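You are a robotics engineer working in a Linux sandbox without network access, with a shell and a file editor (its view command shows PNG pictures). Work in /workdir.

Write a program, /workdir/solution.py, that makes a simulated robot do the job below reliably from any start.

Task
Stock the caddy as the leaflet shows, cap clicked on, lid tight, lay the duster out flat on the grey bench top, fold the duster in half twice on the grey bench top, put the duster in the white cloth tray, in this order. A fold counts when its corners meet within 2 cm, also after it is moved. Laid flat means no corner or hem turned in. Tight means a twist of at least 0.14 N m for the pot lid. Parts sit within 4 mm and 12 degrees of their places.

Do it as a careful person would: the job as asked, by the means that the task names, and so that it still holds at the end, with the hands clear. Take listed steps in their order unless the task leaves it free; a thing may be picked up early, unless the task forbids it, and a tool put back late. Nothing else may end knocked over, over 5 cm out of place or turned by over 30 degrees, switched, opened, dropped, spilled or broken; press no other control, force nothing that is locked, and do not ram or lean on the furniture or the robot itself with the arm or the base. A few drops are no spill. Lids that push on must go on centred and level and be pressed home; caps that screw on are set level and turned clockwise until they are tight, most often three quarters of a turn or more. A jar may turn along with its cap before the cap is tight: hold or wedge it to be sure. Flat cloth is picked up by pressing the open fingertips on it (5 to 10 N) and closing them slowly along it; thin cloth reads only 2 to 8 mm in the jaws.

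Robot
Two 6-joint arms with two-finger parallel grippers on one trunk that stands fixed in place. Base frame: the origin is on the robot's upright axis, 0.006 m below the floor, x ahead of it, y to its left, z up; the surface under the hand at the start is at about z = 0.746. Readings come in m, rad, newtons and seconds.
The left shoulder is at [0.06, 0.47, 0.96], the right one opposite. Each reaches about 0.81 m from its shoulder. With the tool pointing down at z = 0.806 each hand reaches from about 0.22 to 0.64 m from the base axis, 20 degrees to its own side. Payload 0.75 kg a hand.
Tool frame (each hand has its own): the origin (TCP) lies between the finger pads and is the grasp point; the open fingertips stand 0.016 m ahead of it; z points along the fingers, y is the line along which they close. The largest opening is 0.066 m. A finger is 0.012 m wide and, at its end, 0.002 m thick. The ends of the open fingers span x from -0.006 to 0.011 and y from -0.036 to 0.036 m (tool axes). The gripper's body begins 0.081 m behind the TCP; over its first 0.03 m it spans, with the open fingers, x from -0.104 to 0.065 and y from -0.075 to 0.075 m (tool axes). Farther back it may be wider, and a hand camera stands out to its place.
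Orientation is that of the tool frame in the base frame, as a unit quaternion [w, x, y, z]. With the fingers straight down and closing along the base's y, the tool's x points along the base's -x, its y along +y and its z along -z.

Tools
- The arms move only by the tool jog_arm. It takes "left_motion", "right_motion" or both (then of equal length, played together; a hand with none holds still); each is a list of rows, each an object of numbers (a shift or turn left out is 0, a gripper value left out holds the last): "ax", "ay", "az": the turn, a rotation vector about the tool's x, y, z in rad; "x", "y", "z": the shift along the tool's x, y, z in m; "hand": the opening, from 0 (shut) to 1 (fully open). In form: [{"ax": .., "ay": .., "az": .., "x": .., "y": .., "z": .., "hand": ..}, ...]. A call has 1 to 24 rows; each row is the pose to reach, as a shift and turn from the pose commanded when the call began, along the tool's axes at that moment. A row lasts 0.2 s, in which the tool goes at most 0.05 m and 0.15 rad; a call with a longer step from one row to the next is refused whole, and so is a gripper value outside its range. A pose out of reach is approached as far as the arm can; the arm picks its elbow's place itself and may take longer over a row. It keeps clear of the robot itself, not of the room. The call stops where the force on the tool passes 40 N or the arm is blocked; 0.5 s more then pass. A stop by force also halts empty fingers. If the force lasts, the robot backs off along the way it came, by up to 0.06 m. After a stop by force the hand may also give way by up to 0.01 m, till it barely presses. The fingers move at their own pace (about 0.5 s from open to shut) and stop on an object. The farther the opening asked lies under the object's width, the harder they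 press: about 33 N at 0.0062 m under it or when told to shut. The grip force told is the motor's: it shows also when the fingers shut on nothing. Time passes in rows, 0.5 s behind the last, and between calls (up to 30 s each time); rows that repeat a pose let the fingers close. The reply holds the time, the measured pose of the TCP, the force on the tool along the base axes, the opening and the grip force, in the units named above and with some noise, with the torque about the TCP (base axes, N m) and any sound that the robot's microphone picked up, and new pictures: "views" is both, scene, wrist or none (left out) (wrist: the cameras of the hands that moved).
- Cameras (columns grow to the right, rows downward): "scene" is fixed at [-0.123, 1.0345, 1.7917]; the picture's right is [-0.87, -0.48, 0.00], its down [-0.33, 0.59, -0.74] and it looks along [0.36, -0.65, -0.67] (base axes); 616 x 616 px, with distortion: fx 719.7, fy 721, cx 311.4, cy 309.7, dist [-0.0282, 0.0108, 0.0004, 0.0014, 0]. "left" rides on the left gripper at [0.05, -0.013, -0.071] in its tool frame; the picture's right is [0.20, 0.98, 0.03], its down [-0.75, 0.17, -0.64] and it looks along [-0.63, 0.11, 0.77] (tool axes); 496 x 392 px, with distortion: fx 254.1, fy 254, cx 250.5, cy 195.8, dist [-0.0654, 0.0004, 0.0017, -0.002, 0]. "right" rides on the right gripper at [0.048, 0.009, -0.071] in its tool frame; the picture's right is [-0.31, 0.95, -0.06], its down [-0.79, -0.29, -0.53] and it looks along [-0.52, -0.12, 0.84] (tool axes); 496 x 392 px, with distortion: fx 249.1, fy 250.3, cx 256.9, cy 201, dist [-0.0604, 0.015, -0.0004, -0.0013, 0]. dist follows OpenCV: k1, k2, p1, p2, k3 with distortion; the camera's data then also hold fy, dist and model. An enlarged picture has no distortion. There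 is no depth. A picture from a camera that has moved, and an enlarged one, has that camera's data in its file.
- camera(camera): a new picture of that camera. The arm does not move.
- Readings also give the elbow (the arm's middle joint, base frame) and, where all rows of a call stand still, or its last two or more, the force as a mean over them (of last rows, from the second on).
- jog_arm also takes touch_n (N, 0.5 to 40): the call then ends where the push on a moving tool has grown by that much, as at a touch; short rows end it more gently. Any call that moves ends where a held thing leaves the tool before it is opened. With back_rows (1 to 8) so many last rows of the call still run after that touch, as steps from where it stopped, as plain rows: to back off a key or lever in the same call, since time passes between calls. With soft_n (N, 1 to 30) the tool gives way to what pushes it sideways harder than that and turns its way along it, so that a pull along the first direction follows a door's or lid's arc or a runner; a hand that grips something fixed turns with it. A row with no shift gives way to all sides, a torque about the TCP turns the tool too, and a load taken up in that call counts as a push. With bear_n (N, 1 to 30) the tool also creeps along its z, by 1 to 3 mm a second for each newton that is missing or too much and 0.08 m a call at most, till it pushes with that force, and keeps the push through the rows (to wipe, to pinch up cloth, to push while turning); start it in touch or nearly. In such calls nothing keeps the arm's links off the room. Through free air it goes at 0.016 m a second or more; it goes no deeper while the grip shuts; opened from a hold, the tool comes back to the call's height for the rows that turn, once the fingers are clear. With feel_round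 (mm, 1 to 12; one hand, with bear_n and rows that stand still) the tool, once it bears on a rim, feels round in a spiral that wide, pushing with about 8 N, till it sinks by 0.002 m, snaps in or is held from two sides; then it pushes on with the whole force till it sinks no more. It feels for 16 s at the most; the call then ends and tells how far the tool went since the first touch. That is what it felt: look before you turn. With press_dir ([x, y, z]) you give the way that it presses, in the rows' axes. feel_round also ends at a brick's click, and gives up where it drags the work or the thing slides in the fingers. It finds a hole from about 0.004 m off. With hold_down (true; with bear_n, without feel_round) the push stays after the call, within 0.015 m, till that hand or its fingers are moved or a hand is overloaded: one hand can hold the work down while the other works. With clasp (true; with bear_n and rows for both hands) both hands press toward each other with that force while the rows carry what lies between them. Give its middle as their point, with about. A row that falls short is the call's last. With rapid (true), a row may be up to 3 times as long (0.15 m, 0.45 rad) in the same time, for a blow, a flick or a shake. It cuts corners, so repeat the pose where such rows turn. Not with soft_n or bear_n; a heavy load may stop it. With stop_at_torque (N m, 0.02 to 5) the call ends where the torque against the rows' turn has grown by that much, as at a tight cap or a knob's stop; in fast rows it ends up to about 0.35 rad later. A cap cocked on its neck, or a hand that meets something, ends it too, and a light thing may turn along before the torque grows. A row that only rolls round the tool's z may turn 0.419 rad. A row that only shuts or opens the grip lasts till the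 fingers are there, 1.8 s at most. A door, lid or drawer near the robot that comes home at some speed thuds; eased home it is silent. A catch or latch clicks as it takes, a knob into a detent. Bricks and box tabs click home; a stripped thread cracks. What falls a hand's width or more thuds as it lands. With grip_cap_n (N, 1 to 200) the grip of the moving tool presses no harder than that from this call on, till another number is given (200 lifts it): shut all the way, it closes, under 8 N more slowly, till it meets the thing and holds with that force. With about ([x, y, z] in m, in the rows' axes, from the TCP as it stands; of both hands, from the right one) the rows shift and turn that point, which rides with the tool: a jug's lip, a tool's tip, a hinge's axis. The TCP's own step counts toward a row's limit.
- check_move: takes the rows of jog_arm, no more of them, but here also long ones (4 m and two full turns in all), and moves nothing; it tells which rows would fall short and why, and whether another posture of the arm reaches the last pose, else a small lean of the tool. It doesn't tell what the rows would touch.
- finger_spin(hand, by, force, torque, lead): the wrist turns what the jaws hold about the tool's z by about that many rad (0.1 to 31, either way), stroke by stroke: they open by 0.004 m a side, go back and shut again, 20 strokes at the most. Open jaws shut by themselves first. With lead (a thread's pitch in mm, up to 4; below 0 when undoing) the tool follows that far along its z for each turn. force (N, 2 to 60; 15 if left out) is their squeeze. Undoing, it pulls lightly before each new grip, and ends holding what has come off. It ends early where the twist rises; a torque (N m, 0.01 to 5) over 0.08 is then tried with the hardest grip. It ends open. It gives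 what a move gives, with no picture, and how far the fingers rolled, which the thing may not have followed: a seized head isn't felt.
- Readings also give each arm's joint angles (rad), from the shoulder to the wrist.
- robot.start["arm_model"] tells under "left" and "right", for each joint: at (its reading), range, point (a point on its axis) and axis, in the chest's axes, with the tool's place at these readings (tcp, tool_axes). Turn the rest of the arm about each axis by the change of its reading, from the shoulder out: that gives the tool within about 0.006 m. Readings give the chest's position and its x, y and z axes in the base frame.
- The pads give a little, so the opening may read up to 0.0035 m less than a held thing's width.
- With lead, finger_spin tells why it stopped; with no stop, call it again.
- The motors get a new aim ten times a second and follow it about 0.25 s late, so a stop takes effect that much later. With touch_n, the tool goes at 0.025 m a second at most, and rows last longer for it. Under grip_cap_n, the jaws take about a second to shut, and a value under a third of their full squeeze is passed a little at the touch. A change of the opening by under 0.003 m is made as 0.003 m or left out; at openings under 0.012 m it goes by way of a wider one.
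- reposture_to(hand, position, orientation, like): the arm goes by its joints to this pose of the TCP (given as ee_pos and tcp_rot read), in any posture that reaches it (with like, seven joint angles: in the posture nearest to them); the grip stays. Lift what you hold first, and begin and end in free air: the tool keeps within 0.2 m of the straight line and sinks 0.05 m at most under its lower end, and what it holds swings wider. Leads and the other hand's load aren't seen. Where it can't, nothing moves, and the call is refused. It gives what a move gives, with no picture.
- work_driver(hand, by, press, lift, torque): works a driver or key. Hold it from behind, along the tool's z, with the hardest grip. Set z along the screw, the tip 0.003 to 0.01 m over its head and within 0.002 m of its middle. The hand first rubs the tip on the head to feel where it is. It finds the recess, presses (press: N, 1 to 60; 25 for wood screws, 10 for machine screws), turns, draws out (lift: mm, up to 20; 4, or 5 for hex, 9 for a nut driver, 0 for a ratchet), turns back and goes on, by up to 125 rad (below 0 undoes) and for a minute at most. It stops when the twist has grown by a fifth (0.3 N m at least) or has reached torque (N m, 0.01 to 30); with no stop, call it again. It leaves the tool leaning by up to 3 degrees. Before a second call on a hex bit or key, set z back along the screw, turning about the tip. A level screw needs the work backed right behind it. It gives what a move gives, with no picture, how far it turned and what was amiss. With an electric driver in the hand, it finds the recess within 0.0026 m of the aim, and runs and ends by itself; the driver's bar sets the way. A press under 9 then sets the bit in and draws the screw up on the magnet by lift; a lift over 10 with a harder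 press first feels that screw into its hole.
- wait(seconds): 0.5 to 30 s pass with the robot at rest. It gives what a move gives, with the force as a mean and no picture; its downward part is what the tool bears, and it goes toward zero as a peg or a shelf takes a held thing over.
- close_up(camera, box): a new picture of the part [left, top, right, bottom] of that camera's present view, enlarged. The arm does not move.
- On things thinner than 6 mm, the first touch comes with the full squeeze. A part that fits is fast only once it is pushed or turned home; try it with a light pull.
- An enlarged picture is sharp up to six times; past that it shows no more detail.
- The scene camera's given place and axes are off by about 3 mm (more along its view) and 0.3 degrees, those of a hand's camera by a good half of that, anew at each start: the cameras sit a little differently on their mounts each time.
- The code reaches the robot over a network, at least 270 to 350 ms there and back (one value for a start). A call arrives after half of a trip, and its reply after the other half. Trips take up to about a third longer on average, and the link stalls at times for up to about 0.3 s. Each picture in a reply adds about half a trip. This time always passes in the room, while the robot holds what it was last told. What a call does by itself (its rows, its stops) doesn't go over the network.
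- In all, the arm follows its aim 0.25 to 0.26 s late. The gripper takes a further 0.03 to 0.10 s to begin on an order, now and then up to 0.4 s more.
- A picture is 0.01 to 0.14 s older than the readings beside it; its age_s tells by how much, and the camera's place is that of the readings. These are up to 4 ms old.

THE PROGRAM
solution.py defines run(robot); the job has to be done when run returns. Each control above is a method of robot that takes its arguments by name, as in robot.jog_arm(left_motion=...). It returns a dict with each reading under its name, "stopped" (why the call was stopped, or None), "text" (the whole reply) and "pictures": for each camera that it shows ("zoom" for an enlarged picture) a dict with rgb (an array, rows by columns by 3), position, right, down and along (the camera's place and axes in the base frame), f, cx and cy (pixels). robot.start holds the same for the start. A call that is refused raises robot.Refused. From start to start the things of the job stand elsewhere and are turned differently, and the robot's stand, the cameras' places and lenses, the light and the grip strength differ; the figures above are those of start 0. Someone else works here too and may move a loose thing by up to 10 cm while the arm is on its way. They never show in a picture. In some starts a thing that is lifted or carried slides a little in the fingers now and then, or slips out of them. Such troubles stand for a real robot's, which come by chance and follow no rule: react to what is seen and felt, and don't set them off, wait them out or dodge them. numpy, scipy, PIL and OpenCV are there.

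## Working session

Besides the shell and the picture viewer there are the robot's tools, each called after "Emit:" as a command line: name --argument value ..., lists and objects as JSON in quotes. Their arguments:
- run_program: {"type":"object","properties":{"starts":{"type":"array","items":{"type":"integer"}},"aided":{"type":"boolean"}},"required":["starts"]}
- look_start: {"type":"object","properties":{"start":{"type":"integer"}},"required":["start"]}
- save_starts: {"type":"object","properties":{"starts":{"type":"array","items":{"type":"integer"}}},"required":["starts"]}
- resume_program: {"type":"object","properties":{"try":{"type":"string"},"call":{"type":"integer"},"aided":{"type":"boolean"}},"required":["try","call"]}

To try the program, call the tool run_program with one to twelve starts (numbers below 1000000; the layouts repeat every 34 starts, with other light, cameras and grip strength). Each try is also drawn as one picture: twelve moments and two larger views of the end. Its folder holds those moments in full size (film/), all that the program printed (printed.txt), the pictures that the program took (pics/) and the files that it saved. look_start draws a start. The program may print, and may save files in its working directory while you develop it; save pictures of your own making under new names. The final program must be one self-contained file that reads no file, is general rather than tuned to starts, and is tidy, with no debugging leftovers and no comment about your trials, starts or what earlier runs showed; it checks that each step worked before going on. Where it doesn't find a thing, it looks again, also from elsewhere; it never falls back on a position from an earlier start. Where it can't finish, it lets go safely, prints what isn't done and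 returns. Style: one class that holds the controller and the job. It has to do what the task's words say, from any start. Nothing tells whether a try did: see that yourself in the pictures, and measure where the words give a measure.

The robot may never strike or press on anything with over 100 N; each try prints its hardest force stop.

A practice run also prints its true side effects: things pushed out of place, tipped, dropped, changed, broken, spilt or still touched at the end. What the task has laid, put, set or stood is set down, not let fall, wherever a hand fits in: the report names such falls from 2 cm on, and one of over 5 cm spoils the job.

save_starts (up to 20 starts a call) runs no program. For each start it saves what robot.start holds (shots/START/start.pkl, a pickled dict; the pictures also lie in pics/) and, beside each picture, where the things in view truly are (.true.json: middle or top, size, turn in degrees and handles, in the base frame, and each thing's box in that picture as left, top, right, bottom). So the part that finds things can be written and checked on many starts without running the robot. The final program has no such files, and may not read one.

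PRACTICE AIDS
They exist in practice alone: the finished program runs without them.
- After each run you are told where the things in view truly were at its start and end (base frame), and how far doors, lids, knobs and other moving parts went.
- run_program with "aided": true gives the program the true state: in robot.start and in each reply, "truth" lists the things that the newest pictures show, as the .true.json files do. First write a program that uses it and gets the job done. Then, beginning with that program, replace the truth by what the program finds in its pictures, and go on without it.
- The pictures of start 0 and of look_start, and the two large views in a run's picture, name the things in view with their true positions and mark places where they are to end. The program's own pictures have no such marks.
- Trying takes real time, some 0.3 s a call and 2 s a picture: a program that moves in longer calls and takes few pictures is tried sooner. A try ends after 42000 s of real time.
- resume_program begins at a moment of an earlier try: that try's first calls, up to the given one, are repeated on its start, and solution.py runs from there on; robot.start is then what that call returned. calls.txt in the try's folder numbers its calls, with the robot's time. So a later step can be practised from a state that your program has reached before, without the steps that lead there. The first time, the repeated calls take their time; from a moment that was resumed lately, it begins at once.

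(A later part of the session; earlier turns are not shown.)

```bash
cd /workdir && cat dev/harness.py; cat tmp/y4.py; cat tmp/r7.py
```

```text
import pickle, time, os, traceback
np.set_printoptions(suppress=True, linewidth=220, precision=2)
TRUE = dict(caddy='care caddy', can='spray can', pot='grease pot', oil='oil bottle', brush='wire brush', rod='brass rod', stone='polishing stone', cap='can cap', lid='pot lid', duster='duster', tray='white cloth tray', rest='tool rest', bench='grey bench top', leaflet='leaflet')
V = {}
class Dev(Job):
    def __init__(self, robot, state=None):
        self.log = []; self.n = 0; self.truth = {t['name']: t for t in robot.start.get('truth', [])}; self.t0 = time.time()
        if state is None: Job.__init__(self, robot)
        else:
            self.__dict__.update(pickle.load(open(state, 'rb'))); self.robot = robot; self.now.update(robot.start); self.__dict__.setdefault('going', {h: np.zeros(6) for h in HANDS}); self.__dict__.setdefault('lost', {}); self.__dict__.setdefault('folds', 0); self.clicked = False; self.__dict__.setdefault('pulls', 0); self.__dict__.setdefault('turned_over', False); self.__dict__.setdefault('hangs', 0); self.__dict__.setdefault('smoothed', []); self.__dict__.setdefault('random', np.random.default_rng(0)); self.stocker = 'left'; self.__dict__.setdefault('mishaps', 0); self.__dict__.setdefault('lid_turn', 0); self.__dict__.setdefault('caddy_home', self.place['caddy']); self.grey = {(c, z): self.grey.get((c, z), self.grey.get(c)).copy() for c in self.wide for z in (False, True)}
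    def call(self, control, **k):
        t = time.time(); aim = {h: self.aim[h].copy() for h in HANDS}
        r = Job.call(self, control, **k); self.n += 1
        self.truth.update({t['name']: t for t in r.get('truth', [])})
        e = dict(n=self.n, control=control, args=k, reply={a: b for a, b in r.items() if a != 'pictures'}, real=time.time() - t, aim=aim, tool={h: self.tool(h) for h in HANDS}, q=dict(self.q))
        if 'camera' in k: e['frame'] = self.camera_frame(k['camera']); e['grey'] = self.grey[k['camera'], control == 'close_up'].copy()
        self.log.append(e)
        extra = [l for l in r['text'].split('\n') if not l.startswith(('time', 'left_', 'right_', 'chest', 'left joints', 'right joints', 'stops so far', 'stopped in')) and 'stops so far' not in l and 'of its own' not in l and l.strip() not in ('', 'taken')]
        if extra or r['stopped']: self.note('   >>', control, r['stopped'], '|', ' / '.join(extra))
        return r
    def note(self, *a):
        with open('notes.txt', 'a') as f: print(f"[{self.n} {self.now.get('time')}]", *[round(float(x), 4) if isinstance(x, (float, np.floating)) else x for x in a], file=f)
    def mark(self, name):
        d = {k: v for k, v in self.__dict__.items() if k not in ('robot', 'log', 't0')}; d['now'] = {k: v for k, v in self.now.items() if k != 'pictures'}
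        pickle.dump(d, open(f'state_{self.n}_{name}.pkl', 'wb')); self.note('MARK', name, 'real', round(time.time() - self.t0), 'cpu', round(time.process_time()))
        V['looks'] = V.get('looks', 999) - (name == 'seen')
        if not V['looks']: raise KeyError('enough')
        if name == 'seen' and not self.folds and time.time() - self.t0 > V.get('limit', 1e9): raise KeyError('time')
    def true(self, name):
        t = self.truth.get(TRUE[name]) or self.truth.get('cloth tray' if name == 'tray' else '')
        return t
    def adopt_truth(self, names=('can','pot','oil','cap','lid','tray','rest','leaflet')):
        c = self.true('caddy'); self.off = self.place['caddy'][:3, 3] - (np.array(c['centre']) - [0, 0, .015])
        for n in names:
            t = self.truth.get('cloth tray') if n == 'tray' else self.true(n)
            if t is None: continue
            p = np.array(t['centre']) + self.off; p[2] = self.level; R = about_z(np.radians(t.get('yaw', 0)))
            if n == 'leaflet': p = p - R @ [0, .085, 0]
            self.place[n] = pose(R, p)
    def to_true(self):
        c = self.caddy0; return pose(about_z(np.radians(c[0]['yaw'])), np.array(c[0]['centre']) - [0, 0, .015]) @ inverse(c[1])
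    def miss(self, name, frame):
        if not hasattr(self, 'caddy0'): self.caddy0 = (self.true('caddy'), self.place['caddy'])
        t = self.truth.get('cloth tray') if name == 'tray' else self.true(name)
        if not t or not self.caddy0[0]: return ''
        c = np.array(t['centre']); mine = carry(self.to_true(), self.extent(name, frame).mean(0))
        return 'vs truth', ((mine - c) * 1000).round(1).tolist(), t.get('yaw'), t.get('tilt')
    def draw(self, view, outline, frame, tag):
        im = (view['image'] * 150).clip(0, 255).astype(np.uint8)[..., ::-1].copy()
        for o, f in zip(*((outline, frame) if isinstance(outline, list) else ([outline], [frame]))):
            for e in o(carry(inverse(f), view['eye'])):
                for p in project(view, carry(f, e[0])): cv2.circle(im, tuple(int(v) for v in np.clip(p, -9, 9999) + .5), 1, (255, 0, 255), -1)
        cv2.imwrite(f'fit_{self.n:03d}_{len(os.listdir(".")):03d}_{tag}.jpg', im)
    def cloth_note(self, views, rim, tag='cloth'):
        d = self.true('duster'); c = np.r_[(rim.min(0) + rim.max(0))[:2] / 2, self.level]; H = .26; cell = .0013
        g = level_grid(c, H, cell)[::-1, ::-1].transpose(1, 0, 2); ims = [sample(v['image'], project(v, g)) for v in views]; im = (np.where((g[..., 1:2] > c[1]), ims[0], ims[-1]) * 150).clip(0, 255).astype(np.uint8)[..., ::-1].copy()
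        P = lambda p: (int((H - p[1] + c[1]) / cell + .5), int((H - p[0] + c[0]) / cell + .5))
        for p in rim[::4]: im[min(P(p)[1], len(im) - 1), min(P(p)[0], len(im) - 1)] = (255, 0, 255)
        for t, b, a, s in rim_corners(rim): cv2.putText(im, f'{s:.1f}', P(t - .012 * (a + b)), 0, .35, (255, 255, 255))
        box = rim_box(rim); own = []
        if d:
            own = carry(inverse(self.to_true()), np.array(d['own_corners']))
            for i, p in enumerate(own): cv2.circle(im, P(p), 2, (255, 0, 0), -1); cv2.putText(im, str(i), P(p), 0, .4, (255, 0, 0))
            own = ((own - self.level * UP) * 1000).round().astype(int).tolist()
        cv2.putText(im, f'{os.getcwd()[-11:]} {self.n} {d and d.get("lies_open")}', (3, 14), 0, .45, (255, 255, 255))
        cv2.imwrite(f'fit_{self.n:03d}_{tag}.jpg', im)
        self.note(tag, 'area', round(ring_area(rim) / .0972, 3), 'sides', (length(np.roll(box, -1, 0) - box) * 1000).round(), 'dent', round(1000 * length(even_ring(box)[:, None] - rim).min(1).max()), '|', d and (d.get('lies_open'), round(1000 * (d['top_z'] - self.caddy0[0]['centre'][2] + .015))), own, own and d['lies_open'] < .6 and ('GAP', [int(length(np.array(own[a]) - own[b])) for a, b in ((0, 3), (1, 2), (0, 1), (2, 3), (0, 2), (1, 3))]) or '')
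    def own(self):
        d = self.true('duster')
        return d and ((carry(inverse(self.to_true()), np.array(d['own_corners'])) - self.level * UP) * 1000).round().astype(int).tolist()
    def in_tool(self, h):
        o = self.own()
        if o: p = carry(inverse(self.tips(h)), np.array(o) / 1000 + self.level * UP); return (p[length(p) < .08] * 1000).round().astype(int).tolist()
    def snap(self, tag, p, s=(.11, .11, .04)):
        if V.get('snap', 1): self.look('scene', p + box_corners(s)); self.note('   SNAP', tag, self.own(), [self.width(h) for h in HANDS], [int((self.tips(h)[2, 3] - self.level) * 1e3) for h in HANDS])
    def peek(self, h, *a):
        p, q = (carry(self.tool(k), hand_points(round(self.width(k), 3))) for k in HANDS)
        if V.get('snap', 1): self.look(h)
        self.note('   SNAP' if V.get('snap', 1) else '   peek', h, self.own(), self.width(h), round(length(p[:, None] - q).min() * 1000), self.force(h), *a)
    def done(self): pickle.dump(self.log, open('log.pkl', 'wb'))
def find_state(robot):
    import glob
    if not robot.start.get('time'): return None
    best = []
    for f in glob.glob('/workdir/runs/*/state_*.pkl'):
        if not any(k in f for k in globals().get('MARKS', ('stocked',))): continue
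        now = pickle.load(open(f, 'rb'))['now']
        best.append((abs(now['time'] - robot.start['time']) * .002 + sum(length(np.array(now[h + '_ee_pos']) - robot.start[h + '_ee_pos']) for h in HANDS), -os.path.getmtime(f), f))
    open('notes.txt', 'a').write(f'STATE {min(best)}\n')
    return min(best)[2]
def run(robot):
    job = Dev(robot, globals().get('STATE') or find_state(robot))
    try: experiment(job)
    except Exception: job.note(traceback.format_exc()); print(traceback.format_exc()[-200:])
    finally: job.done()
def next_variant():
    L = open('/workdir/tmp/queue.txt').read().strip().split('\n'); open('/workdir/tmp/queue.txt', 'w').write('\n'.join(L[1:] + L[:1]))
    open('notes.txt', 'a').write('VARIANT ' + L[0] + '\n'); return eval('dict(' + L[0] + ')')
def at_call(j, run, n):
    j.n = n
    for h in HANDS: j.q[h] = j.read_joints(h)
    j.aim = [e for e in pickle.load(open(f'/workdir/runs/{run}/log.pkl', 'rb')) if e['n'] == n + 1][0]['aim']
def experiment(j):
    V['limit']=2700
    if j.seated:
        S=list(j.steps());j.steps=lambda:S[-3 if j.site is not None else -4:]
        j.mark=lambda n,m=j.mark:(j.__dict__.pop('steps',0),j.__dict__.pop('mark',0),m(n))
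    j.work()
MARKS=('117_',)
def experiment(j):
    V['looks']=2
    j.achieve(j.fold_duster,4)
```

```bash
cd /workdir && grep -h ' load .* polish' runs/1[01]*/notes.txt runs/09[5-9]*/notes.txt | awk '{print $4, $6}' | sort -k1,1 -k2,2n | awk '{a[$1]=a[$1]" "substr($2,1,4); n[$1]++} END{for(k in a) print k, n[k], substr(a[k],1,90)}'; grep -n -A12 'load brush' runs/117_start70/notes.txt | cut -c1-170 | head -60; python dev/show.py rim_corners outlook outline_of ring_depth rim_box
```

```text
can 37  0.26 0.33 0.34 0.36 0.36 0.37 0.39 0.39 0.39 0.40 0.41 0.46 0.50 0.51 0.51 0.51 0.51 0.52
rod 42  0.45 0.49 0.49 0.51 0.55 0.56 0.57 0.57 0.57 0.59 0.63 0.63 0.64 0.68 0.69 0.70 0.70 0.71
oil 35  0.31 0.35 0.35 0.37 0.37 0.37 0.37 0.38 0.38 0.41 0.42 0.43 0.43 0.46 0.48 0.48 0.48 0.49
cap 34  0.32 0.32 0.33 0.33 0.34 0.34 0.35 0.36 0.38 0.40 0.41 0.42 0.44 0.45 0.45 0.46 0.50 0.50
lid 34  0.29 0.36 0.36 0.37 0.37 0.38 0.40 0.40 0.41 0.42 0.42 0.45 0.47 0.49 0.52 0.53 0.54 0.54
stone 35  0.39 0.40 0.46 0.47 0.48 0.49 0.50 0.53 0.54 0.54 0.55 0.55 0.55 0.56 0.57 0.57 0.57 0.57
pot 38  0.46 0.46 0.47 0.48 0.51 0.51 0.51 0.52 0.53 0.56 0.58 0.61 0.64 0.64 0.65 0.66 0.67 0.67
brush 57  0.14 0.14 0.18 0.18 0.18 0.18 0.18 0.19 0.19 0.20 0.21 0.21 0.21 0.24 0.24 0.25 0.25 0.26
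152:[282 552.4] load brush polish 0.1847 [ 6.97 -0.83 -3.49]
153-[282 552.4]    fit [0.55 0.11] [ 7.26 -1.13 -3.07] [ 0.45 -2.93 -1.43] ('vs truth', [4.6, -1.0, -1.9], -39.0, 1)
154-[284 557.0] over [ 0.27 -0.61  3.6 ] [ 0.76  0.88  0.95 -0.24  0.95  0.59]
155-[285 558.9] down [-0.54 -0.03 -2.71] [-1.8  1.3  4. ]
156-[286 560.3] sink [ 1.56 -1.37 20.1 ] [-1.6  1.3  5.8]
157-[288 565.0] sink [ 4.4  -2.83 19.53] [ 3.8 -3.  10. ]
158-[292 567.9] track [0.21] True [-0.41 -0.2  -0.  ] ('vs truth', [-0.8, -0.8, -0.0], 73.0, 0)
159:[292 567.9] load brush polish 0.2038 [ 3.05  1.1  -1.41]
160-[292 567.9]    fit [0.55 0.16] [ 2.79  1.26 -1.23] [1.1  0.27 3.35] ('vs truth', [7.3, -1.8, -4.0], -43.0, 8)
161-[294 572.5] over [-0.1  -0.07  5.16] [ 0.76  0.85  1.   -0.22  0.91  0.58]
162-[295 574.3] down [ 1.3  -0.39  0.83] [-0.9  0.3  1.7]
163-[296 577.4] down [-0.49  0.04 -3.22] [ 2.2 -2.1  1.5]
164-[297 578.8] sink [ 0.47 -0.48 19.33] [-2.6  2.2  4.7]
165-[299 583.5] sink [ 3.97 -0.13 19.09] [-1.4  2.2  5.4]
166-[301 588.2] sink [ 4.28 -1.47 19.09] [-2.8  3.1  5.6]
167-[305 591.1] track [0.23] True [0.14 0.33 0.  ] ('vs truth', [-0.7, -0.5, 0.0], 73.0, 0)
168:[305 591.1] load brush polish 0.1868 [ 4.73 -0.59 -0.27]
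169-[305 591.1]    fit [0.58 0.1 ] [ 4.39 -0.34 -0.08] [ 0.54 -2.31 -1.39] ('vs truth', [10.1, -2.0, -4.7], -47.0, 7)
170-[307 595.7] over [ 1.44 -0.8   5.33] [ 0.75  0.88  0.94 -0.19  0.97  0.55]
171-[308 597.5] down [ 0.87 -2.35 -2.56] [ 2.4 -0.3  1.9]
172-[309 599.0] sink [ 3.85 -2.75 18.05] [ 6.2 -5.3  7.8]
173-[313 601.9] track [0.22] True [ 0.05 -0.1   0.  ] ('vs truth', [-0.6, -0.6, 0.0], 73.0, 0)
174:[313 601.9] load brush polish 0.1449 [ 2.58 -0.95 -0.15]
175-[313 601.9]    fit [0.45 0.1 ] [ 2.91 -1.12 -0.17] [-0.55 -1.76 -1.14] ('vs truth', [11.8, -2.2, -4.7], -51.0, 13)
176-[315 606.4] over [4.19 0.82 6.75] [ 0.75  0.89  0.89 -0.18  1.02  0.52]
177-[316 608.5] down [ 0.62  1.96 -4.81] [ 1.5 -1.   1.6]
178-[317 610.0] sink [ 2.35  1.2  17.15] [-4.6  6.1  3.2]
179-[319 615.2] sink [ 6.14 -4.34 15.76] [ 5.2 -4.9 12.3]
180-[323 618.3] track [0.28] True [-0.27 -0.01  0.  ] ('vs truth', [0.1, -0.6, 0.0], 73.0, 0)
181:[323 618.3] load brush polish 0.1974 [ 6.1  -0.88  3.9 ]
182-[323 618.3]    fit [0.6  0.01] [ 6.05 -0.52  3.91] [ 1.   -5.64  1.26] ('vs truth', [12.6, -2.1, -2.2], -62.0, 18)
183-[325 622.8] over [0.53 0.16 6.36] [ 0.73  0.99  0.7  -0.09  1.2   0.48]
184-[326 624.9] down [-0.26  1.45 -4.21] [ 5.2 -4.  11. ]
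185-[327 626.3] sink [ 1.97 -0.08 18.48] [-6.2  6.4  6.3]
186-[329 631.0] sink [ 4.92 -1.11 17.67] [ 5.  -2.6 11.8]
187-[333 634.1] track [0.27] True [-1.6   0.25  0.  ] ('vs truth', [-0.5, -0.3, 0.0], 72.0, 0)
188:[333 634.1] load brush polish 0.1982 [-3.47 -0.12 -1.92]
189-[333 634.1]    fit [0.66 0.  ] [-3.64  0.06 -1.97] [-0.58  3.72  4.69] ('vs truth', [11.2, -1.7, -5.5], -63.0, 19)
190-[334 637.2] over [-3.19 -1.11  1.62] [ 0.75  0.93  0.82 -0.15  1.11  0.52]
191-[335 639.1] down [ 0.85 -1.91 -3.29] [ 6.9 -6.  -0.5]
192-[336 640.6] sink [ 0.11 -1.56 17.21] [ 6.3 -6.7 -0.5]
193-[337 642.2] sink [ 0.98 -1.56 17.59] [-0.5  0.4  2. ]
194-[339 646.9] sink [ 5.35 -1.28 17.3 ] [ 5.1 -2.7  9.2]
195-[343 650.0] track [0.3] True [ 0.11 -0.25  0.  ] ('vs truth', [-0.4, -0.6, 0.0], 72.0, 0)
196:[343 650.0] load brush polish 0.2141 [-5.19  1.5   0.84]
197-[343 650.0]    fit [0.62 0.06] [-4.78  1.57  1.07] [ 0.41  3.3  -0.76] ('vs truth', [11.2, -1.5, -4.6], -63.0, 18)
198-[345 654.5] over [-1.46  0.76  5.85] [ 0.76  0.86  0.97 -0.19  0.96  0.56]
199-[346 656.6] down [-0.1   1.02  0.89] [-0.2  0.1  1.6]
200-[347 659.6] down [-0.56  6.16 -3.97] [-3.6  4.   1.1]
201-[348 661.3] sink [ 2.63 -2.34 20.07] [-6.6  5.8 -0.2]
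202-[350 666.0] sink [ 2.78 -3.52 18.96] [ 2.  -3.2  5.6]
203-[351 667.4] FAILED ('brush',) the brush doesn't go in
204-[354 672.6] FAILED ('brush',) there is no room to set the brush down
205-[356 675.5] FAILED ('brush',) there is no room to set the brush down
206-[358 678.6] FAILED ('brush',) there is no room to set the brush down
207-[360 681.6] FAILED ('brush',) there is no room to set the brush down
208-[362 684.6] FAILED ('brush',) there is no room to set the brush down
def rim_corners(rim):
    """The corners of a cloth's rim: tip, the ways of the rim before and after it, how square it is."""
    def spot(offset):
        return np.roll(rim, -offset, 0)

    def opening(before, after):
        return np.arctan2(np.cross(after, before)[:, 2], (after * before).sum(1)) % (2 * np.pi)

    sharp = opening(spot(-9) - rim, spot(9) - rim) + opening(spot(-20) - rim, spot(20) - rim)
    before, after = unit(spot(-32) - spot(-4)), unit(spot(32) - spot(4))
    crooked = np.max([length(np.cross(spot(way * offset) - spot(way * 4), side))
                      for way, side in ((-1, before), (1, after)) for offset in range(0, 32, 4)], 0)
    square = np.exp(-((opening(before, after) - np.pi / 2) / 0.35) ** 2 - (crooked / 0.007) ** 2)
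    tips = np.flatnonzero((sharp == ndimage.minimum_filter1d(sharp, 25, mode="wrap")) & (sharp < 5.2))
    return [(rim[i], before[i], after[i], square[i]) for i in tips]
    def outlook(self, hand, target, distance, yaw=0.0):
        """A posture from which a hand's camera sees a place as nearly from above as the arm allows, or None."""
        way = bearing(target - SHOULDER[hand])
        for lean in np.arange(0, 1.3, 0.1):
            q = self.posture(hand, self.viewing_pose(hand, target, pointing_down(way + yaw, lean, way),
                                                     distance * (1 + 0.4 * lean)))
            if joint_room(q) > 0.05 and self.clearance(hand, q) > 0.03:
                return q
        return None
def outline_of(name, close=False):
    """The function that gives a thing's edges for a place of the eye."""
    if close and name in BARS:
        return lambda eye: [(points, directions, {"brass": "any", "red": "maroon"}.get(colour, colour))
                            for points, directions, colour in bar_outline(name, eye)]
    if close and name in BANDS:
        return lambda eye: close_outline(name, eye)
    if name in BANDS:
        return lambda eye: band_outline(BANDS[name], eye)
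    if name in BARS:
        return lambda eye: bar_outline(name, eye)
    if name == "caddy":
        return caddy_outline
    if name == "leaflet":
        board = np.array([EX, unit(LEAFLET_RISE), 0 * UP])
        edges = (frame_outline((box_corners((0.138, 0.069, 0)) + [0.13, 0.0655, 0]) @ board, "blue") * 2
                 + frame_outline(box_corners((LEAFLET_WIDTH, length(LEAFLET_RISE), 0)) @ board
                                 + LEAFLET_RISE / 2, "any"))
    elif name == "tray":
        edges = frame_outline(box_corners(TRAY_SIZE), "light")
    else:
        edges = frame_outline(box_corners(REST_PLATE), "wood") + [
            edge for side in (-1, 1) for edge in frame_outline(box_corners(REST_RAIL) + side * RAIL_AT * EX, "any")[1::2]]
    return lambda eye: edges
def ring_depth(ring, points):
    """How far points lie inside a closed line."""
    return np.array([cv2.pointPolygonTest(ring[:, :2].astype(np.float32), point[:2].tolist(), True) for point in points])
def rim_box(rim):
    """The four-sided figure whose sides run along most of a rim, anticlockwise, a long side first."""
    box = np.c_[cv2.boxPoints(cv2.minAreaRect(rim[:, :2].astype(np.float32))), np.full(4, rim[0, 2])]
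    box = box[::1 if ring_area(box) > 0 else -1]
    nearest = segment_gap(rim[:, None], box, np.roll(box, -1, 0)).argmin(1)
    lines = []
    for side in range(4):
        points = np.vstack([rim[nearest == side], box[side], box[(side + 1) % 4]])
        dx, dy, x, y = cv2.fitLine(1000 * points[:, :2].astype(np.float32), cv2.DIST_HUBER, 0, 0.01, 0.001).ravel()
        lines.append([dy, -dx, (dx * y - dy * x) / 1000])
    meets = np.cross(np.roll(lines, 1, 0), lines)
    box[:, :2] = meets[:, :2] / meets[:, 2:]
    return np.roll(box, int(length(box[1] - box[0]) < length(box[2] - box[1])), 0)
```

```bash
cd /workdir && grep -H 'cloth area' runs/117*/notes.txt runs/10[0-9]*/notes.txt runs/09[6-9]*/notes.txt | sed -e 's/runs\///' -e 's/\/notes.txt//' | awk '{ if ($5>0.93) print }' | cut -c1-190 | sed -e 's/cloth area//' -e 's/\. / /g' | sed -e 's/\[\[.*//' | column -c 200 | head -90; python dev/show.py slide approach within_reach straight_path width set_jaws play call
```

```text
    def slide(self, hand, goal, step=0.02, width=None, touching=False):
        self.follow({hand: self.straight_path(hand, self.tool(hand), goal, step)}, {hand: width}, touching)
    def approach(self, hand, goal, gaps, way=-UP):
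        """Near a pose by stages, so that the arm learns its lag without turning back."""
        for gap in gaps:
            self.slide(hand, shifted(goal, -gap * way), 0.012)
            miss = goal[:3, 3] - gap * way - self.tool(hand)[:3, 3]
            if length(miss) > 0.018 or (miss @ way > 0.005 and -self.force(hand) @ way > 8):
                raise RuntimeError("something is in the hand's way")
    def within_reach(self, hand, rotation, tips, level_jaws=False):
        """The pose with the fingertips at a place, leaned outward as far as the arm needs it."""
        tool = pose(rotation, tips - rotation @ TIPS)
        axis = np.cross(unit(flat(tips - SHOULDER[hand])), UP)
        if level_jaws:
            axis = rotation[:, 1] * np.sign(rotation[:, 1] @ axis)

        def strained(lean):
            q = self.posture(hand, hinge(turn(axis * lean), tips) @ tool)
            return q[1] > JOINT_HIGH[1] - 0.02 or q[2] < 0.68 or q[4] > 1.85

        lean = 0.0
        if strained(lean):
            for step in 0.6 * 0.5 ** np.arange(9):
                lean += step * strained(lean + step)
        return hinge(turn(axis * lean), tips) @ tool
    def straight_path(self, hand, start, end, step=0.02):
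        move = six_of(inverse(start) @ end)
        rows = max(length(move[:3]) / 0.12, length(move[3:]) / step)
        return [self.posture(hand, between(start, end, part)) for part in self.eased(rows)]
    def width(self, hand):
        return self.now[hand + "_grip_width"]
    def set_jaws(self, hand, width):
        return self.play({hand: [self.aim[hand]]}, {hand: width})
    def play(self, aims, widths=None, **options):
        """Send joint aims for one or both arms as rows; gives the last reply."""
        aims = {hand: np.clip(path, JOINT_LOW - JOINT_SPARE, JOINT_HIGH + JOINT_SPARE) for hand, path in aims.items()}
        count = max(len(path) for path in aims.values())
        frames = {hand: [forward(hand, q) for q in [self.aim[hand], *path] + [path[-1]] * (count - len(path))]
                  for hand, path in aims.items()}
        rows = {hand: [] for hand in aims}
        for i in range(count):
            steps = [six_of(inverse(path[i]) @ path[i + 1]) for path in frames.values()]
            longest = max(max(length(step[:3]) / 0.148, length(step[3:]) / 0.049) for step in steps)
            pieces = int(longest / (3 if options.get("rapid") else 1)) + 1
            for hand, path in frames.items():
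                opening = (widths or {}).get(hand)
                opening = opening if opening is None else np.broadcast_to(opening, count)[i]
                rows[hand] += [(between(path[i], path[i + 1], (k + 1) / pieces), opening) for k in range(pieces)]
        origin = {hand: path[0] for hand, path in frames.items()}
        total = len(next(iter(rows.values())))
        for chunk in np.array_split(np.arange(total), -(-total // 24)):
            motions = {}
            for hand in aims:
                motions[hand + "_motion"] = [self.row(inverse(origin[hand]) @ rows[hand][i][0], rows[hand][i][1])
                                             for i in chunk]
                origin[hand] = rows[hand][chunk[-1]][0]
            reply = self.call("jog_arm", **motions, **options)
            reply["whole"] = not reply["stopped"] and "out of reach" not in reply["text"]
            if not reply["whole"]:
                break
        for hand, path in aims.items():
            self.aim[hand] = np.array(path[-1])
            if not reply["whole"]:
                self.aim[hand], self.sag[hand], self.going[hand] = self.q[hand], GRAVITY_LAG, np.zeros(6)
        return reply
    def call(self, control, **arguments):
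        reply = getattr(self.robot, control)(**arguments)
        self.now.update(reply)
        self.clicked |= any("heard" in line and ("snap" in line or "click" in line) for line in reply["text"].splitlines())
        for hand in HANDS:
            if hand + "_ee_pos" in reply:
                self.q[hand] = self.read_joints(hand)
        return replybash: column: command not found
```

```bash
cd /workdir && grep -H 'cloth area' runs/117*/notes.txt runs/10[0-9]*/notes.txt runs/09[6-9]*/notes.txt | sed -e 's/runs\///' -e 's/\/notes.txt//' | awk '{ if ($5>0.93) print }' | cut -c1-190 | sed -e 's/cloth area//' -e 's/\. / /g' | sed -e 's/\[\[.*//' -e 's/ [0-9.]*\]  */ /' -e 's/start//' | awk '$9<14' | head -70
```

```text
117_76:[462 0.973 sides [354 272 355 263.] dent 6 | (0.96, 12) 
117_80:[828 0.989 sides [348 272 359 272.] dent 6 | (0.99, 11) 
117_81:[433 0.991 sides [355 265 356 279.] dent 8 | (0.98, 15) 
117_81:[591 0.999 sides [356 275 355 272.] dent 13 | (0.98, 9) 
117_81:[618 0.997 sides [358 273 354 274.] dent 13 | (0.99, 9) 
117_81:[643 0.995 sides [359 278 354 267.] dent 12 | (0.99, 13) 
117_84:[536 0.976 sides [353 280 355 258.] dent 7 | (0.97, 13) 
117_84:[571 0.979 sides [356 265 354 272.] dent 5 | (0.97, 14) 
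117_86:[725 1.012 sides [354 277 357 277.] dent 5 | (1.0, 9) 
117_89:[595 0.995 sides [353 272 358 274.] dent 10 | (0.97, 13) 
117_92:[529 0.932 sides [350 279 356 238.] dent 9 | (0.92, 16) 
117_92:[554 1.005 sides [356 273 358 276.] dent 7 | (0.99, 10) 
117_93:[545 1.001 sides [358 272 353 277.] dent 7 | (0.98, 11) 
117_98:[509 0.991 sides [355 280 356 266.] dent 8 | (0.98, 14) 
100_57:[475 1.005 sides [356 272 359 276.] dent 6 | (0.99, 8) 
100_57:[499 1.019 sides [357 277 359 277.] dent 6 | (0.99, 7) 
100_57:[523 1.017 sides [355 279 360 276.] dent 7 | (0.98, 12) 
101_57:[475 1.006 sides [356 272 359 276.] dent 6 | (0.99, 8) 
101_57:[498 1.0 sides [353 278 360 267.] dent 7 | (0.98, 12) 
101_57:[521 1.003 sides [356 277 360 268.] dent 6 | (0.98, 12) 
102_57:[475 1.006 sides [356 272 359 276.] dent 6 | (0.99, 8) 
103_57:[475 1.006 sides [356 272 359 276.] dent 5 | (0.99, 8) 
104_57:[475 1.006 sides [356 272 359 276.] dent 5 | (0.99, 8) 
105_57:[475 1.006 sides [356 272 359 276.] dent 6 | (0.99, 8) 
106_57:[475 1.006 sides [356 272 359 276.] dent 6 | (0.99, 8) 
107_57:[475 1.006 sides [356 272 359 276.] dent 6 | (0.99, 8) 
108_57:[475 1.006 sides [356 272 359 276.] dent 6 | (0.99, 8) 
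109_57:[475 1.006 sides [356 272 359 276.] dent 6 | (0.99, 8) 
096_36:[674 0.998 sides [357 275 360 270.] dent 10 | (0.98, 11) 
096_48:[422 0.978 sides [352 271 354 269.] dent 11 | (0.96, 12) 
096_48:[656 1.003 sides [357 272 357 277.] dent 8 | (0.99, 11) 
096_55:[606 1.003 sides [356 275 361 272.] dent 8 | (0.99, 12) 
096_58:[549 0.994 sides [354 275 359 269.] dent 6 | (0.98, 8) 
097_57:[475 1.006 sides [355 272 360 276.] dent 6 | (0.99, 8) 
097_57:[503 1.015 sides [354 278 360 276.] dent 8 | (0.99, 8) 
097_57:[531 0.956 sides [349 265 361 262.] dent 8 | (0.94, 16) 
097_57:[559 0.993 sides [351 277 361 266.] dent 7 | (0.96, 10) 
098_57:[475 1.006 sides [356 272 359 276.] dent 6 | (0.99, 8) 
099_57:[475 1.006 sides [356 272 359 276.] dent 6 | (0.99, 8) 
```

```bash
cd /workdir && cp -r src src_bak_124 && cat > tmp/e.py <<'EOF'
from dev.ed import *
C='src/70_cloth.py'; S='src/60_stock.py'; H='src/10_head.py'
sub(C,'[(-0.135, 0.1, 0.0), (0.015, -0.1, 0.0)]','[(-0.135, 0.125, 0.0), (0.015, -0.125, 0.0)]')
sub(C,'''        for hand, (tip, hem, flank, square) in zip(HANDS[::-side], [(first[0], first[2], first[1], first[3]), second]):
            if square < 0.4:
                hem, flank = unit(first[0] + second[0] - 2 * tip), inward
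            spots = tip + 0.02 * hem + 0.016 * flank + np.outer(np.arange(0, 0.02, 0.002), hem + flank)
            outward[hand] = -unit(hem + flank)
            spot = spots[np.minimum(ring_depth(rim, spots), 0.012).argmax()] - 0.027 * outward[hand]
''','''        for hand, (tip, *edges, square) in zip(HANDS[::-side], [(first[0], first[2], first[1], first[3]), second]):
            for hem, flank in [(unit(first[0] + second[0] - 2 * tip), inward), edges][int(square >= 0.4):]:
                outward[hand] = -unit(hem + flank)
                spots = tip + 0.002 * (hem - flank) - np.outer(np.arange(0.0255, 0.052, 0.0028), outward[hand])
                depths = np.minimum(ring_depth(rim, spots), ring_depth(rim, spots - 0.02 * outward[hand])).clip(max=0.012)
                if depths.max() > 0.008:
                    break
            spot = spots[depths.argmax()] - 0.027 * outward[hand]
''')
sub(C,'0.03 * min(vain, 2)','0.03 * min(vain, 3)')
sub(C,'while span < widest and self.span() > reached + 0.008:','while span < widest and self.span() > max(reached + 0.008, span - 0.0105):')
sub(C,'''    @staticmethod
    def lies_square(rim, folds):
        """Whether a rim is that of the duster with so many folds, with no corner or side dented."""
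        box, (least, most, dent) = rim_box(rim), FOLDED[folds]
        sides = length(np.roll(box, -1, 0) - box).reshape(2, 2)
        return ((least < sides) & (sides < most)).all() and length(even_ring(box)[:, None] - rim).min(1).max() < dent
''','''    def lies_square(self, rim, folds):
        """Whether a rim is that of the duster with so many folds, with no corner or side dented by more than its ripples."""
        box, (least, most, dent) = rim_box(rim), FOLDED[folds]
        sides, ripples = length(np.roll(box, -1, 0) - box).reshape(2, 2), 0.0 if folds else 0.004 * ramp(self.hangs, 5, 12)
        return (((least < sides + ripples) & (sides < most)).all()
                and length(even_ring(box)[:, None] - rim).min(1).max() < dent + ripples / 2)
''')
sub(H,'((0.343, 0.261), (0.374, 0.292), 0.013)','((0.346, 0.2675), (0.374, 0.292), 0.0112)')
sub(C,'''            if not self.holds_cloth(hand):
                for other, corner in near.items():''','''            if not self.holds_layers(hand):
                self.pulls += 1
                for other, corner in near.items():''')
sub(C,'''    def take_sides(self, rim):''','''    def holds_layers(self, hand):
        """Whether a hand holds every layer of the duster: after the first fold, more than it held for that one."""
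        if not self.holds_cloth(hand):
            return False
        width = np.mean([self.width(hand)] + [self.call("wait", seconds=0.5)[hand + "_grip_width"] for _ in range(3)])
        self.note('   layers', hand, width)  #D
        if not self.folds:
            self.ply = width
        return not self.folds or width > self.ply + 0.0003 - 0.0001 * self.pulls

    def take_sides(self, rim):''')
sub(S,'''        self.held[hand] = (name, inverse(self.tool(hand)) @ frame)

    def upright''','''        self.held[hand] = (name, inverse(self.tool(hand)) @ frame)
        return score > 0.27 or name not in BARS

    def upright''')
sub(S,'''"""Measure how a part sits in the hand, and where the caddy under it stands."""''','''"""Measure how a part sits in the hand, and where the caddy under it stands; gives whether the part showed well."""''')
sub(S,'''            self.slide(hand, shifted(self.upright(hand, name), (rim - home + 0.012 + 0.006 * (name == "cap")) * UP), 0.012)
            self.check_load(hand)
''','''            load = self.held[hand]
            for gap in (0.018 if name == "cap" else 0.012, 0.075):
                self.held[hand] = load
                self.slide(hand, shifted(self.upright(hand, name), (rim - home + gap) * UP), 0.012)
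                if self.check_load(hand):
                    break
''')
sub(S,'''        stances = [np.eye(4)]
        if name in BARS:
            stances = [pose(about_y(way * np.pi / 2), [-way * HEIGHT[name] / 2, 0, RADIUS[name] + 0.002]) for way in (-1, 1)]
        return [shifted(stance, spot) for spot in spots[good][np.argsort(cost[good])][:60:6] for stance in stances]
''','''        spots = spots[good][np.argsort(cost[good])][:60:6]
        if name not in BARS:
            return [pose(np.eye(3), spot) for spot in spots]
        return [pose(about_y(way * tilt), spot + [-way * HEIGHT[name] / 2, 0, RADIUS[name] + 0.002])
                for tilt in (np.pi / 2, 1.25, 0.95) for spot in spots for way in (-1, 1)]
''')
EOF
export PYTHONPATH=$PYTHONPATH:.; python tmp/e.py; grep -n 'self.pulls\|self.hangs' src/30_control.py; sed -n 1,40p src/30_control.py
```

```text
34:        self.hangs = 0
35:        self.pulls = 0

class Job:
    """The controller of both arms and the job that they do."""

    def __init__(self, robot):
        self.robot = robot
        self.now = dict(robot.start)
        pictures = robot.start["pictures"]
        self.wide = dict(pictures)
        self.grey = {kind: np.full(3, 155.0) for kind in itertools.product(pictures, (False, True))}
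        self.scene_frame = camera_pose(pictures["scene"])
        self.q = {hand: self.read_joints(hand) for hand in HANDS}
        self.aim = {hand: self.q[hand] - GRAVITY_LAG for hand in HANDS}
        self.going = {hand: np.zeros(6) for hand in HANDS}
        self.sag = {hand: GRAVITY_LAG for hand in HANDS}
        self.stand = {hand: np.eye(4) for hand in HANDS}
        self.zero = {hand: np.zeros(6) for hand in HANDS}
        self.mount = {hand: inverse(self.tool(hand)) @ camera_pose(pictures[hand]) for hand in HANDS}
        self.told_mount = dict(self.mount)
        self.level = BENCH_HEIGHT
        self.bench = None
        self.place = {}
        self.seated = []
        self.held = {hand: None for hand in HANDS}
        self.lost = {}
        self.mishaps = 0
        self.clicked = False
        self.lid_turn = 0.0
        self.stocker = "left"
        self.caddy_home = None
        self.site = None
        self.hem = None
        self.folds = 0
        self.hangs = 0
        self.pulls = 0
        self.random = np.random.default_rng(0)

    # ------------------------------------------------------------ readings

    def call(self, control, **arguments):
```

```bash
cd /workdir && cat > tmp/e.py <<'EOF'
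from dev.ed import *
C='src/70_cloth.py'
sub('src/30_control.py','''        self.pulls = 0
''','''        self.pulls = 0
        self.ply = 0.0019
''')
sub(C,'            self.ply = width\n','            self.ply = min(self.ply, max(width, 0.0016))\n')
sub('dev/harness.py',"self.__dict__.setdefault('pulls', 0);","self.__dict__.setdefault('pulls', 0); self.__dict__.setdefault('ply', 0.0018);")
EOF
export PYTHONPATH=$PYTHONPATH:.; python tmp/e.py; python build.py tmp/y4.py
```

```text
UNKNOWN in_tool
unused: {'work'} set()
```

Emit:
resume_program --try "117_start86" --call 725 --aided true

```text
start 86: the program ran to its end; ended at 1443 s after 139 calls; force stops 0; side effects: none; picture: runs/124_start86/film.png
truly, at the start (base frame, m): care caddy middle [0.677, 0.264, 0.76], turned -112.0 degrees; spray can middle [0.394, 0.281, 0.795], turned -112.0 degrees; grease pot middle [0.512, 0.337, 0.771], turned -109.0 degrees; oil bottle middle [0.427, 0.118, 0.795], turned -106.0 degrees; wire brush middle [0.401, -0.224, 0.764], turned -82.0 degrees; brass rod middle [0.358, -0.212, 0.76], turned -82.0 degrees; polishing stone middle [0.315, -0.198, 0.751], turned -170.0 degrees; can cap middle [0.623, 0.112, 0.758], turned -90.0 degrees; pot lid middle [0.408, 0.374, 0.751], turned -120.0 degrees; duster middle [0.557, -0.104, 0.762], its own corners [[0.514, -0.011, 0.748], [0.455, -0.128, 0.746], [0.632, -0.146, 0.746], [0.649, -0.021, 0.755]], 29% lying open; grey bench top top [0.625, -0.054, 0.745], turned -97.0 degrees; white cloth tray top [0.636, -0.376, 0.749], turned -92.0 degrees; tool rest middle [0.399, -0.255, 0.751], turned -82.0 degrees
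truly, at the end (base frame, m): care caddy middle [0.699, 0.379, 0.76], turned -106.0 degrees; spray can middle [0.734, 0.436, 0.802], turned 136.0 degrees; grease pot middle [0.701, 0.318, 0.778], turned 108.0 degrees; oil bottle middle [0.719, 0.379, 0.802], turned -135.0 degrees; wire brush middle [0.687, 0.448, 0.808], turned 100.0 degrees; brass rod middle [0.672, 0.391, 0.807], turned -24.0 degrees; polishing stone middle [0.653, 0.331, 0.802], turned 75.0 degrees; can cap middle [0.734, 0.436, 0.846], turned -98.0 degrees; pot lid middle [0.701, 0.318, 0.802], turned -16.0 degrees; duster middle [0.468, 0.04, 0.746], its own corners [[0.355, 0.232, 0.746], [0.314, -0.121, 0.746], [0.585, -0.153, 0.746], [0.622, 0.199, 0.746]], 100% lying open; grey bench top top [0.625, -0.054, 0.745], turned -97.0 degrees; white cloth tray top [0.636, -0.376, 0.749], turned -92.0 degrees; tool rest middle [0.4, -0.256, 0.751], turned -82.0 degrees; cloth tray middle [0.636, -0.376, 0.757], turned -92.0 degrees
Stopped: the caddy was not found. Not done: make room for the duster; lay out and fold the duster; put the duster in the tray; put the caddy back.
The hands are not clear: the caddy was not found.
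```

```bash
cd /workdir && (echo "MARKS=('117_',)"; cat tmp/y4.py) > tmp/y5.py && python build.py tmp/y5.py
```

```text
UNKNOWN in_tool
unused: {'work'} set()
```

Emit:
resume_program --try "117_start86" --call 725 --aided true

```text
start 86: the program ran to its end; ended at 1618 s after 187 calls; force stops 0; side effects: none; picture: runs/125_start86/film.png
truly, at the start (base frame, m): care caddy middle [0.677, 0.264, 0.76], turned -112.0 degrees; spray can middle [0.394, 0.281, 0.795], turned -112.0 degrees; grease pot middle [0.512, 0.337, 0.771], turned -109.0 degrees; oil bottle middle [0.427, 0.118, 0.795], turned -106.0 degrees; wire brush middle [0.401, -0.224, 0.764], turned -82.0 degrees; brass rod middle [0.358, -0.212, 0.76], turned -82.0 degrees; polishing stone middle [0.315, -0.198, 0.751], turned -170.0 degrees; can cap middle [0.623, 0.112, 0.758], turned -90.0 degrees; pot lid middle [0.408, 0.374, 0.751], turned -120.0 degrees; duster middle [0.557, -0.104, 0.762], its own corners [[0.514, -0.011, 0.748], [0.455, -0.128, 0.746], [0.632, -0.146, 0.746], [0.649, -0.021, 0.755]], 29% lying open; grey bench top top [0.625, -0.054, 0.745], turned -97.0 degrees; white cloth tray top [0.636, -0.376, 0.749], turned -92.0 degrees; tool rest middle [0.399, -0.255, 0.751], turned -82.0 degrees
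truly, at the end (base frame, m): care caddy middle [0.664, 0.28, 0.76], turned -113.0 degrees; spray can middle [0.706, 0.332, 0.802], turned 127.0 degrees; grease pot middle [0.657, 0.219, 0.778], turned 144.0 degrees; oil bottle middle [0.683, 0.277, 0.802], turned -143.0 degrees; wire brush middle [0.661, 0.35, 0.808], turned 100.0 degrees; brass rod middle [0.638, 0.297, 0.807], turned -38.0 degrees; polishing stone middle [0.598, 0.232, 0.8], turned 67.0 degrees; can cap middle [0.706, 0.332, 0.846], turned -107.0 degrees; pot lid middle [0.657, 0.219, 0.802], turned 20.0 degrees; duster middle [0.626, -0.391, 0.754], its own corners [[0.559, -0.317, 0.754], [0.568, -0.307, 0.751], [0.562, -0.31, 0.75], [0.569, -0.3, 0.757]], 26% lying open; grey bench top top [0.625, -0.054, 0.745], turned -97.0 degrees; white cloth tray top [0.636, -0.376, 0.749], turned -92.0 degrees; cloth tray middle [0.636, -0.376, 0.757], turned -92.0 degrees; tool rest middle [0.4, -0.256, 0.751], turned -82.0 degrees
```

```bash
cd /workdir; bash tmp/n.sh '125*' 'ruck|layers|GRIP|cloth area|FAILED|in tray|Error|slid' 230 | sed -e 's/\[\[.*\]\]//'
```

```text
== 125_start86
[728 1275.8] cloth area 1.012 sides [354. 277. 357. 277.] dent 6 | (1.0, 9)  
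[739 1297.3] ruck left 0.088 0.0012 0.0082 
[746 1308.2] slid left 0.02 
[750 1315.1] layers left 0.0019
[755 1325.5] ruck right 0.0915 0.0009 0.009 
[762 1336.2] slid right 0.022 
[766 1343.2] layers right 0.0019
[766 1343.2] GRIP left 0.0019 0.02 
[766 1343.2] GRIP right 0.0019 0.022 
[779 1368.7] cloth area 0.518 sides [360. 140. 362. 139.] dent 7 | (0.52, 15)  ('GAP', [15, 15, 352, 353, 346, 359])
[789 1391.3] cloth area 0.524 sides [358. 139. 363. 144.] dent 9 | (0.51, 15)  ('GAP', [15, 15, 353, 354, 348, 359])
[800 1413.0] ruck left 0.1005 0.0035 0.0142 
[807 1423.8] slid left 0.013 
[811 1430.8] layers left 0.0024
[815 1440.0] ruck right 0.0965 0.0041 0.0137 
[822 1450.5] slid right 0.018 
[826 1457.5] layers right 0.0024
[826 1457.5] GRIP left 0.0024 0.013 
[826 1457.5] GRIP right 0.0024 0.018 []
[839 1484.6] cloth area 0.267 sides [178. 147. 179. 147.] dent 12 | (0.26, 24)  ('GAP', [23, 11, 12, 23, 7, 12])
[845 1494.8] cloth area 0.269 sides [179. 144. 178. 149.] dent 11 | (0.26, 24)  ('GAP', [23, 11, 12, 23, 7, 12])
[854 1512.3] cloth area 0.266 sides [180. 148. 181. 142.] dent 12 | (0.26, 22)  ('GAP', [24, 10, 13, 23, 8, 13])
[863 1529.1] cloth area 0.272 sides [185. 151. 175. 145.] dent 15 | (0.26, 25)  ('GAP', [26, 9, 12, 23, 6, 15])
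[876 1556.7] cloth area 0.247 sides [165. 143. 178. 140.] dent 8 | (0.26, 28)  ('GAP', [19, 6, 13, 14, 8, 9])
[876 1556.7] in tray -0.015
[882 1573.4] FAILED return_caddy stopped in row 8 (left hand): the held thing left the tool; the commanded pose is now the measured one
```

```bash
cd /workdir && cat tmp/gap.py; export PYTHONPATH=$PYTHONPATH:.; python tmp/gap.py '12[2-5]*' ; python tmp/gap.py '117*'; bash tmp/n.sh '125*' 'cloth area|SNAP|track ' 250 | cut -c1-250 | head -20
```

```text
"""gap.py RUNGLOB: own-corner gaps from the flat state on"""
import sys,glob,re,numpy as np,itertools
for g in sys.argv[1:]:
  for r in sorted(glob.glob('runs/'+g)):
    out=[];on=False;last=None
    for l in open(r+'/notes.txt'):
        n=l[1:].split()[0] if l.strip() else ''
        if 'cloth track' in l:
            on=True;c=np.array(eval(re.search(r'\[\[.*\]\]',l)[0]),float);v=[float(x) for x in re.findall(r'-?\d+\.\d*',l.split('track')[1])[:7]]
            e=[]
            for p in (v[2:4],v[4:6]):
                i=np.linalg.norm(c-[*p,0],axis=1).argmin();e.append('%d,%d,%d'%tuple(c[i]-[*p,0]) if np.linalg.norm(c[i]-[*p,0])<70 else '-')
            out.append(f't{n}({v[0]}:{e[0]} {v[1]}:{e[1]})')
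        elif ' LAY ' in l: on=False
        elif on and ' cloth area' in l and '[[' in l:
            c=np.array(eval(re.search(r'\[\[.*\]\]',l)[0]),float);o=float(re.search(r'\| \(([\d.]+)',l)[1])
            if last is not None and np.abs(c-last).max()<2: continue
            last=c;s=re.search(r'sides \[(.*?)\] dent (\d+)',l);s=s[1].replace('.','')+' d'+s[2]
            if o>.35: out.append(f'\n    {n} [{s}] '+' '.join('%d,%d,%d'%tuple(c[a]-c[b]) for a,b in((0,3),(1,2))))
            else: out.append(f'\n    {n} [{s}] max {max(np.linalg.norm(a-b) for a,b in itertools.combinations(c,2)):.0f} '+' '.join('%d,%d,%d'%tuple(p-c.mean(0)*[1,1,0]) for p in c))
    if out: print(r[5:],' '.join(out))
== 125_start86
[728 1275.8] cloth area 1.012 sides [354. 277. 357. 277.] dent 6 | (1.0, 9) [[354, 231, 1], [316, -122, 1], [587, -152, 1], [621, 200, 1]] 
[771 1348.5] cloth track left 1.1503 [591.84 206.04] [ 8. -1.] [[429, 211, 147], [398, -125, 143], [560, -146, 1], [591, 203, 1]]
[771 1348.5] cloth track right 2.1096 [ 558.64 -146.09] [13. 2.] [[429, 211, 147], [398, -125, 143], [560, -146, 1], [591, 203, 1]]
[773 1354.3] SNAP down [[587, 185, 24], [549, -145, 27], [565, -149, 1], [585, 201, 1]] [0.0017, 0.0019] [9, 8]
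[779 1368.7] cloth area 0.518 sides [360. 140. 362. 139.] dent 7 | (0.52, 15) [[595, 194, 5], [552, -156, 10], [564, -151, 1], [582, 202, 1]] ('GAP', [15, 15, 352, 353, 346, 359])
[789 1391.3] cloth area 0.524 sides [358. 139. 363. 144.] dent 9 | (0.51, 15) [[316, 74, 7], [669, 49, 10], [664, 60, 1], [310, 61, 1]] ('GAP', [15, 15, 353, 354, 348, 359])
[831 1463.3] cloth track left 1.9172 [610.9 62.82] [2. 3.] [[404, 66, 169], [613, 47, 10], [608, 59, 1], [403, 45, 180]]
[831 1463.3] cloth track right 2.0521 [613.12 -81. ] [13. -2.] [[404, 66, 169], [613, 47, 10], [608, 59, 1], [403, 45, 180]]
[833 1470.4] SNAP down [[592, 51, 28], [614, 48, 3], [609, 59, 1], [610, 34, 20]] [0.0026, 0.0024] [14, 15]
[839 1484.6] cloth area 0.267 sides [178. 147. 179. 147.] dent 12 | (0.26, 24) [[611, 49, 8], [619, 41, 2], [614, 51, 1], [629, 34, 6]] ('GAP', [23, 11, 12, 23, 7, 12])
[845 1494.8] cloth area 0.269 sides [179. 144. 178. 149.] dent 11 | (0.26, 24) [[611, 49, 8], [619, 41, 2], [614, 51, 1], [629, 34, 6]] ('GAP', [23, 11, 12, 23, 7, 12])
[854 1512.3] cloth area 0.266 sides [180. 148. 181. 142.] dent 12 | (0.26, 22) [[415, 66, 8], [425, 73, 2], [415, 70, 1], [434, 82, 6]] ('GAP', [24, 10, 13, 23, 8, 13])
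[863 1529.1] cloth area 0.272 sides [185. 151. 175. 145.] dent 15 | (0.26, 25) [[360, 4, 5], [361, 16, 2], [356, 8, 1], [359, 30, 9]] ('GAP', [26, 9, 12, 23, 6, 15])
[870 1541.2] SNAP gripped [[355, 14, 5], [357, 26, 2], [351, 18, 1], [356, 38, 10]] [0.066, 0.0034] [298, 5]
[876 1556.7] cloth area 0.247 sides [165. 143. 178. 140.] dent 8 | (0.26, 28) [[563, -316, 9], [572, -306, 6], [566, -309, 5], [573, -299, 12]] ('GAP', [19, 6, 13, 14, 8, 9])
[878 1564.3] track [0.33] True [ 0.03 0.24 -0. ] ([0.9, 0.3, -0.0], -106.0, 0)
[895 1589.2] track [0.22] True [ 0.16 0.01 -0. ] ([0.3, -0.1, -0.0], -97.0, 0)Traceback (most recent call last):
  File "/workdir/tmp/gap.py", line 12, in <module>
    i=np.linalg.norm(c-[*p,0],axis=1).argmin();e.append('%d,%d,%d'%tuple(c[i]-[*p,0]) if np.linalg.norm(c[i]-[*p,0])<70 else '-')
                     ~^~~~~~~
ValueError: operands could not be broadcast together with shapes (4,3) (2,) 
Traceback (most recent call last):
  File "/workdir/tmp/gap.py", line 12, in <module>
    i=np.linalg.norm(c-[*p,0],axis=1).argmin();e.append('%d,%d,%d'%tuple(c[i]-[*p,0]) if np.linalg.norm(c[i]-[*p,0])<70 else '-')
                     ~^~~~~~~
ValueError: operands could not be broadcast together with shapes (4,3) (2,) 
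```

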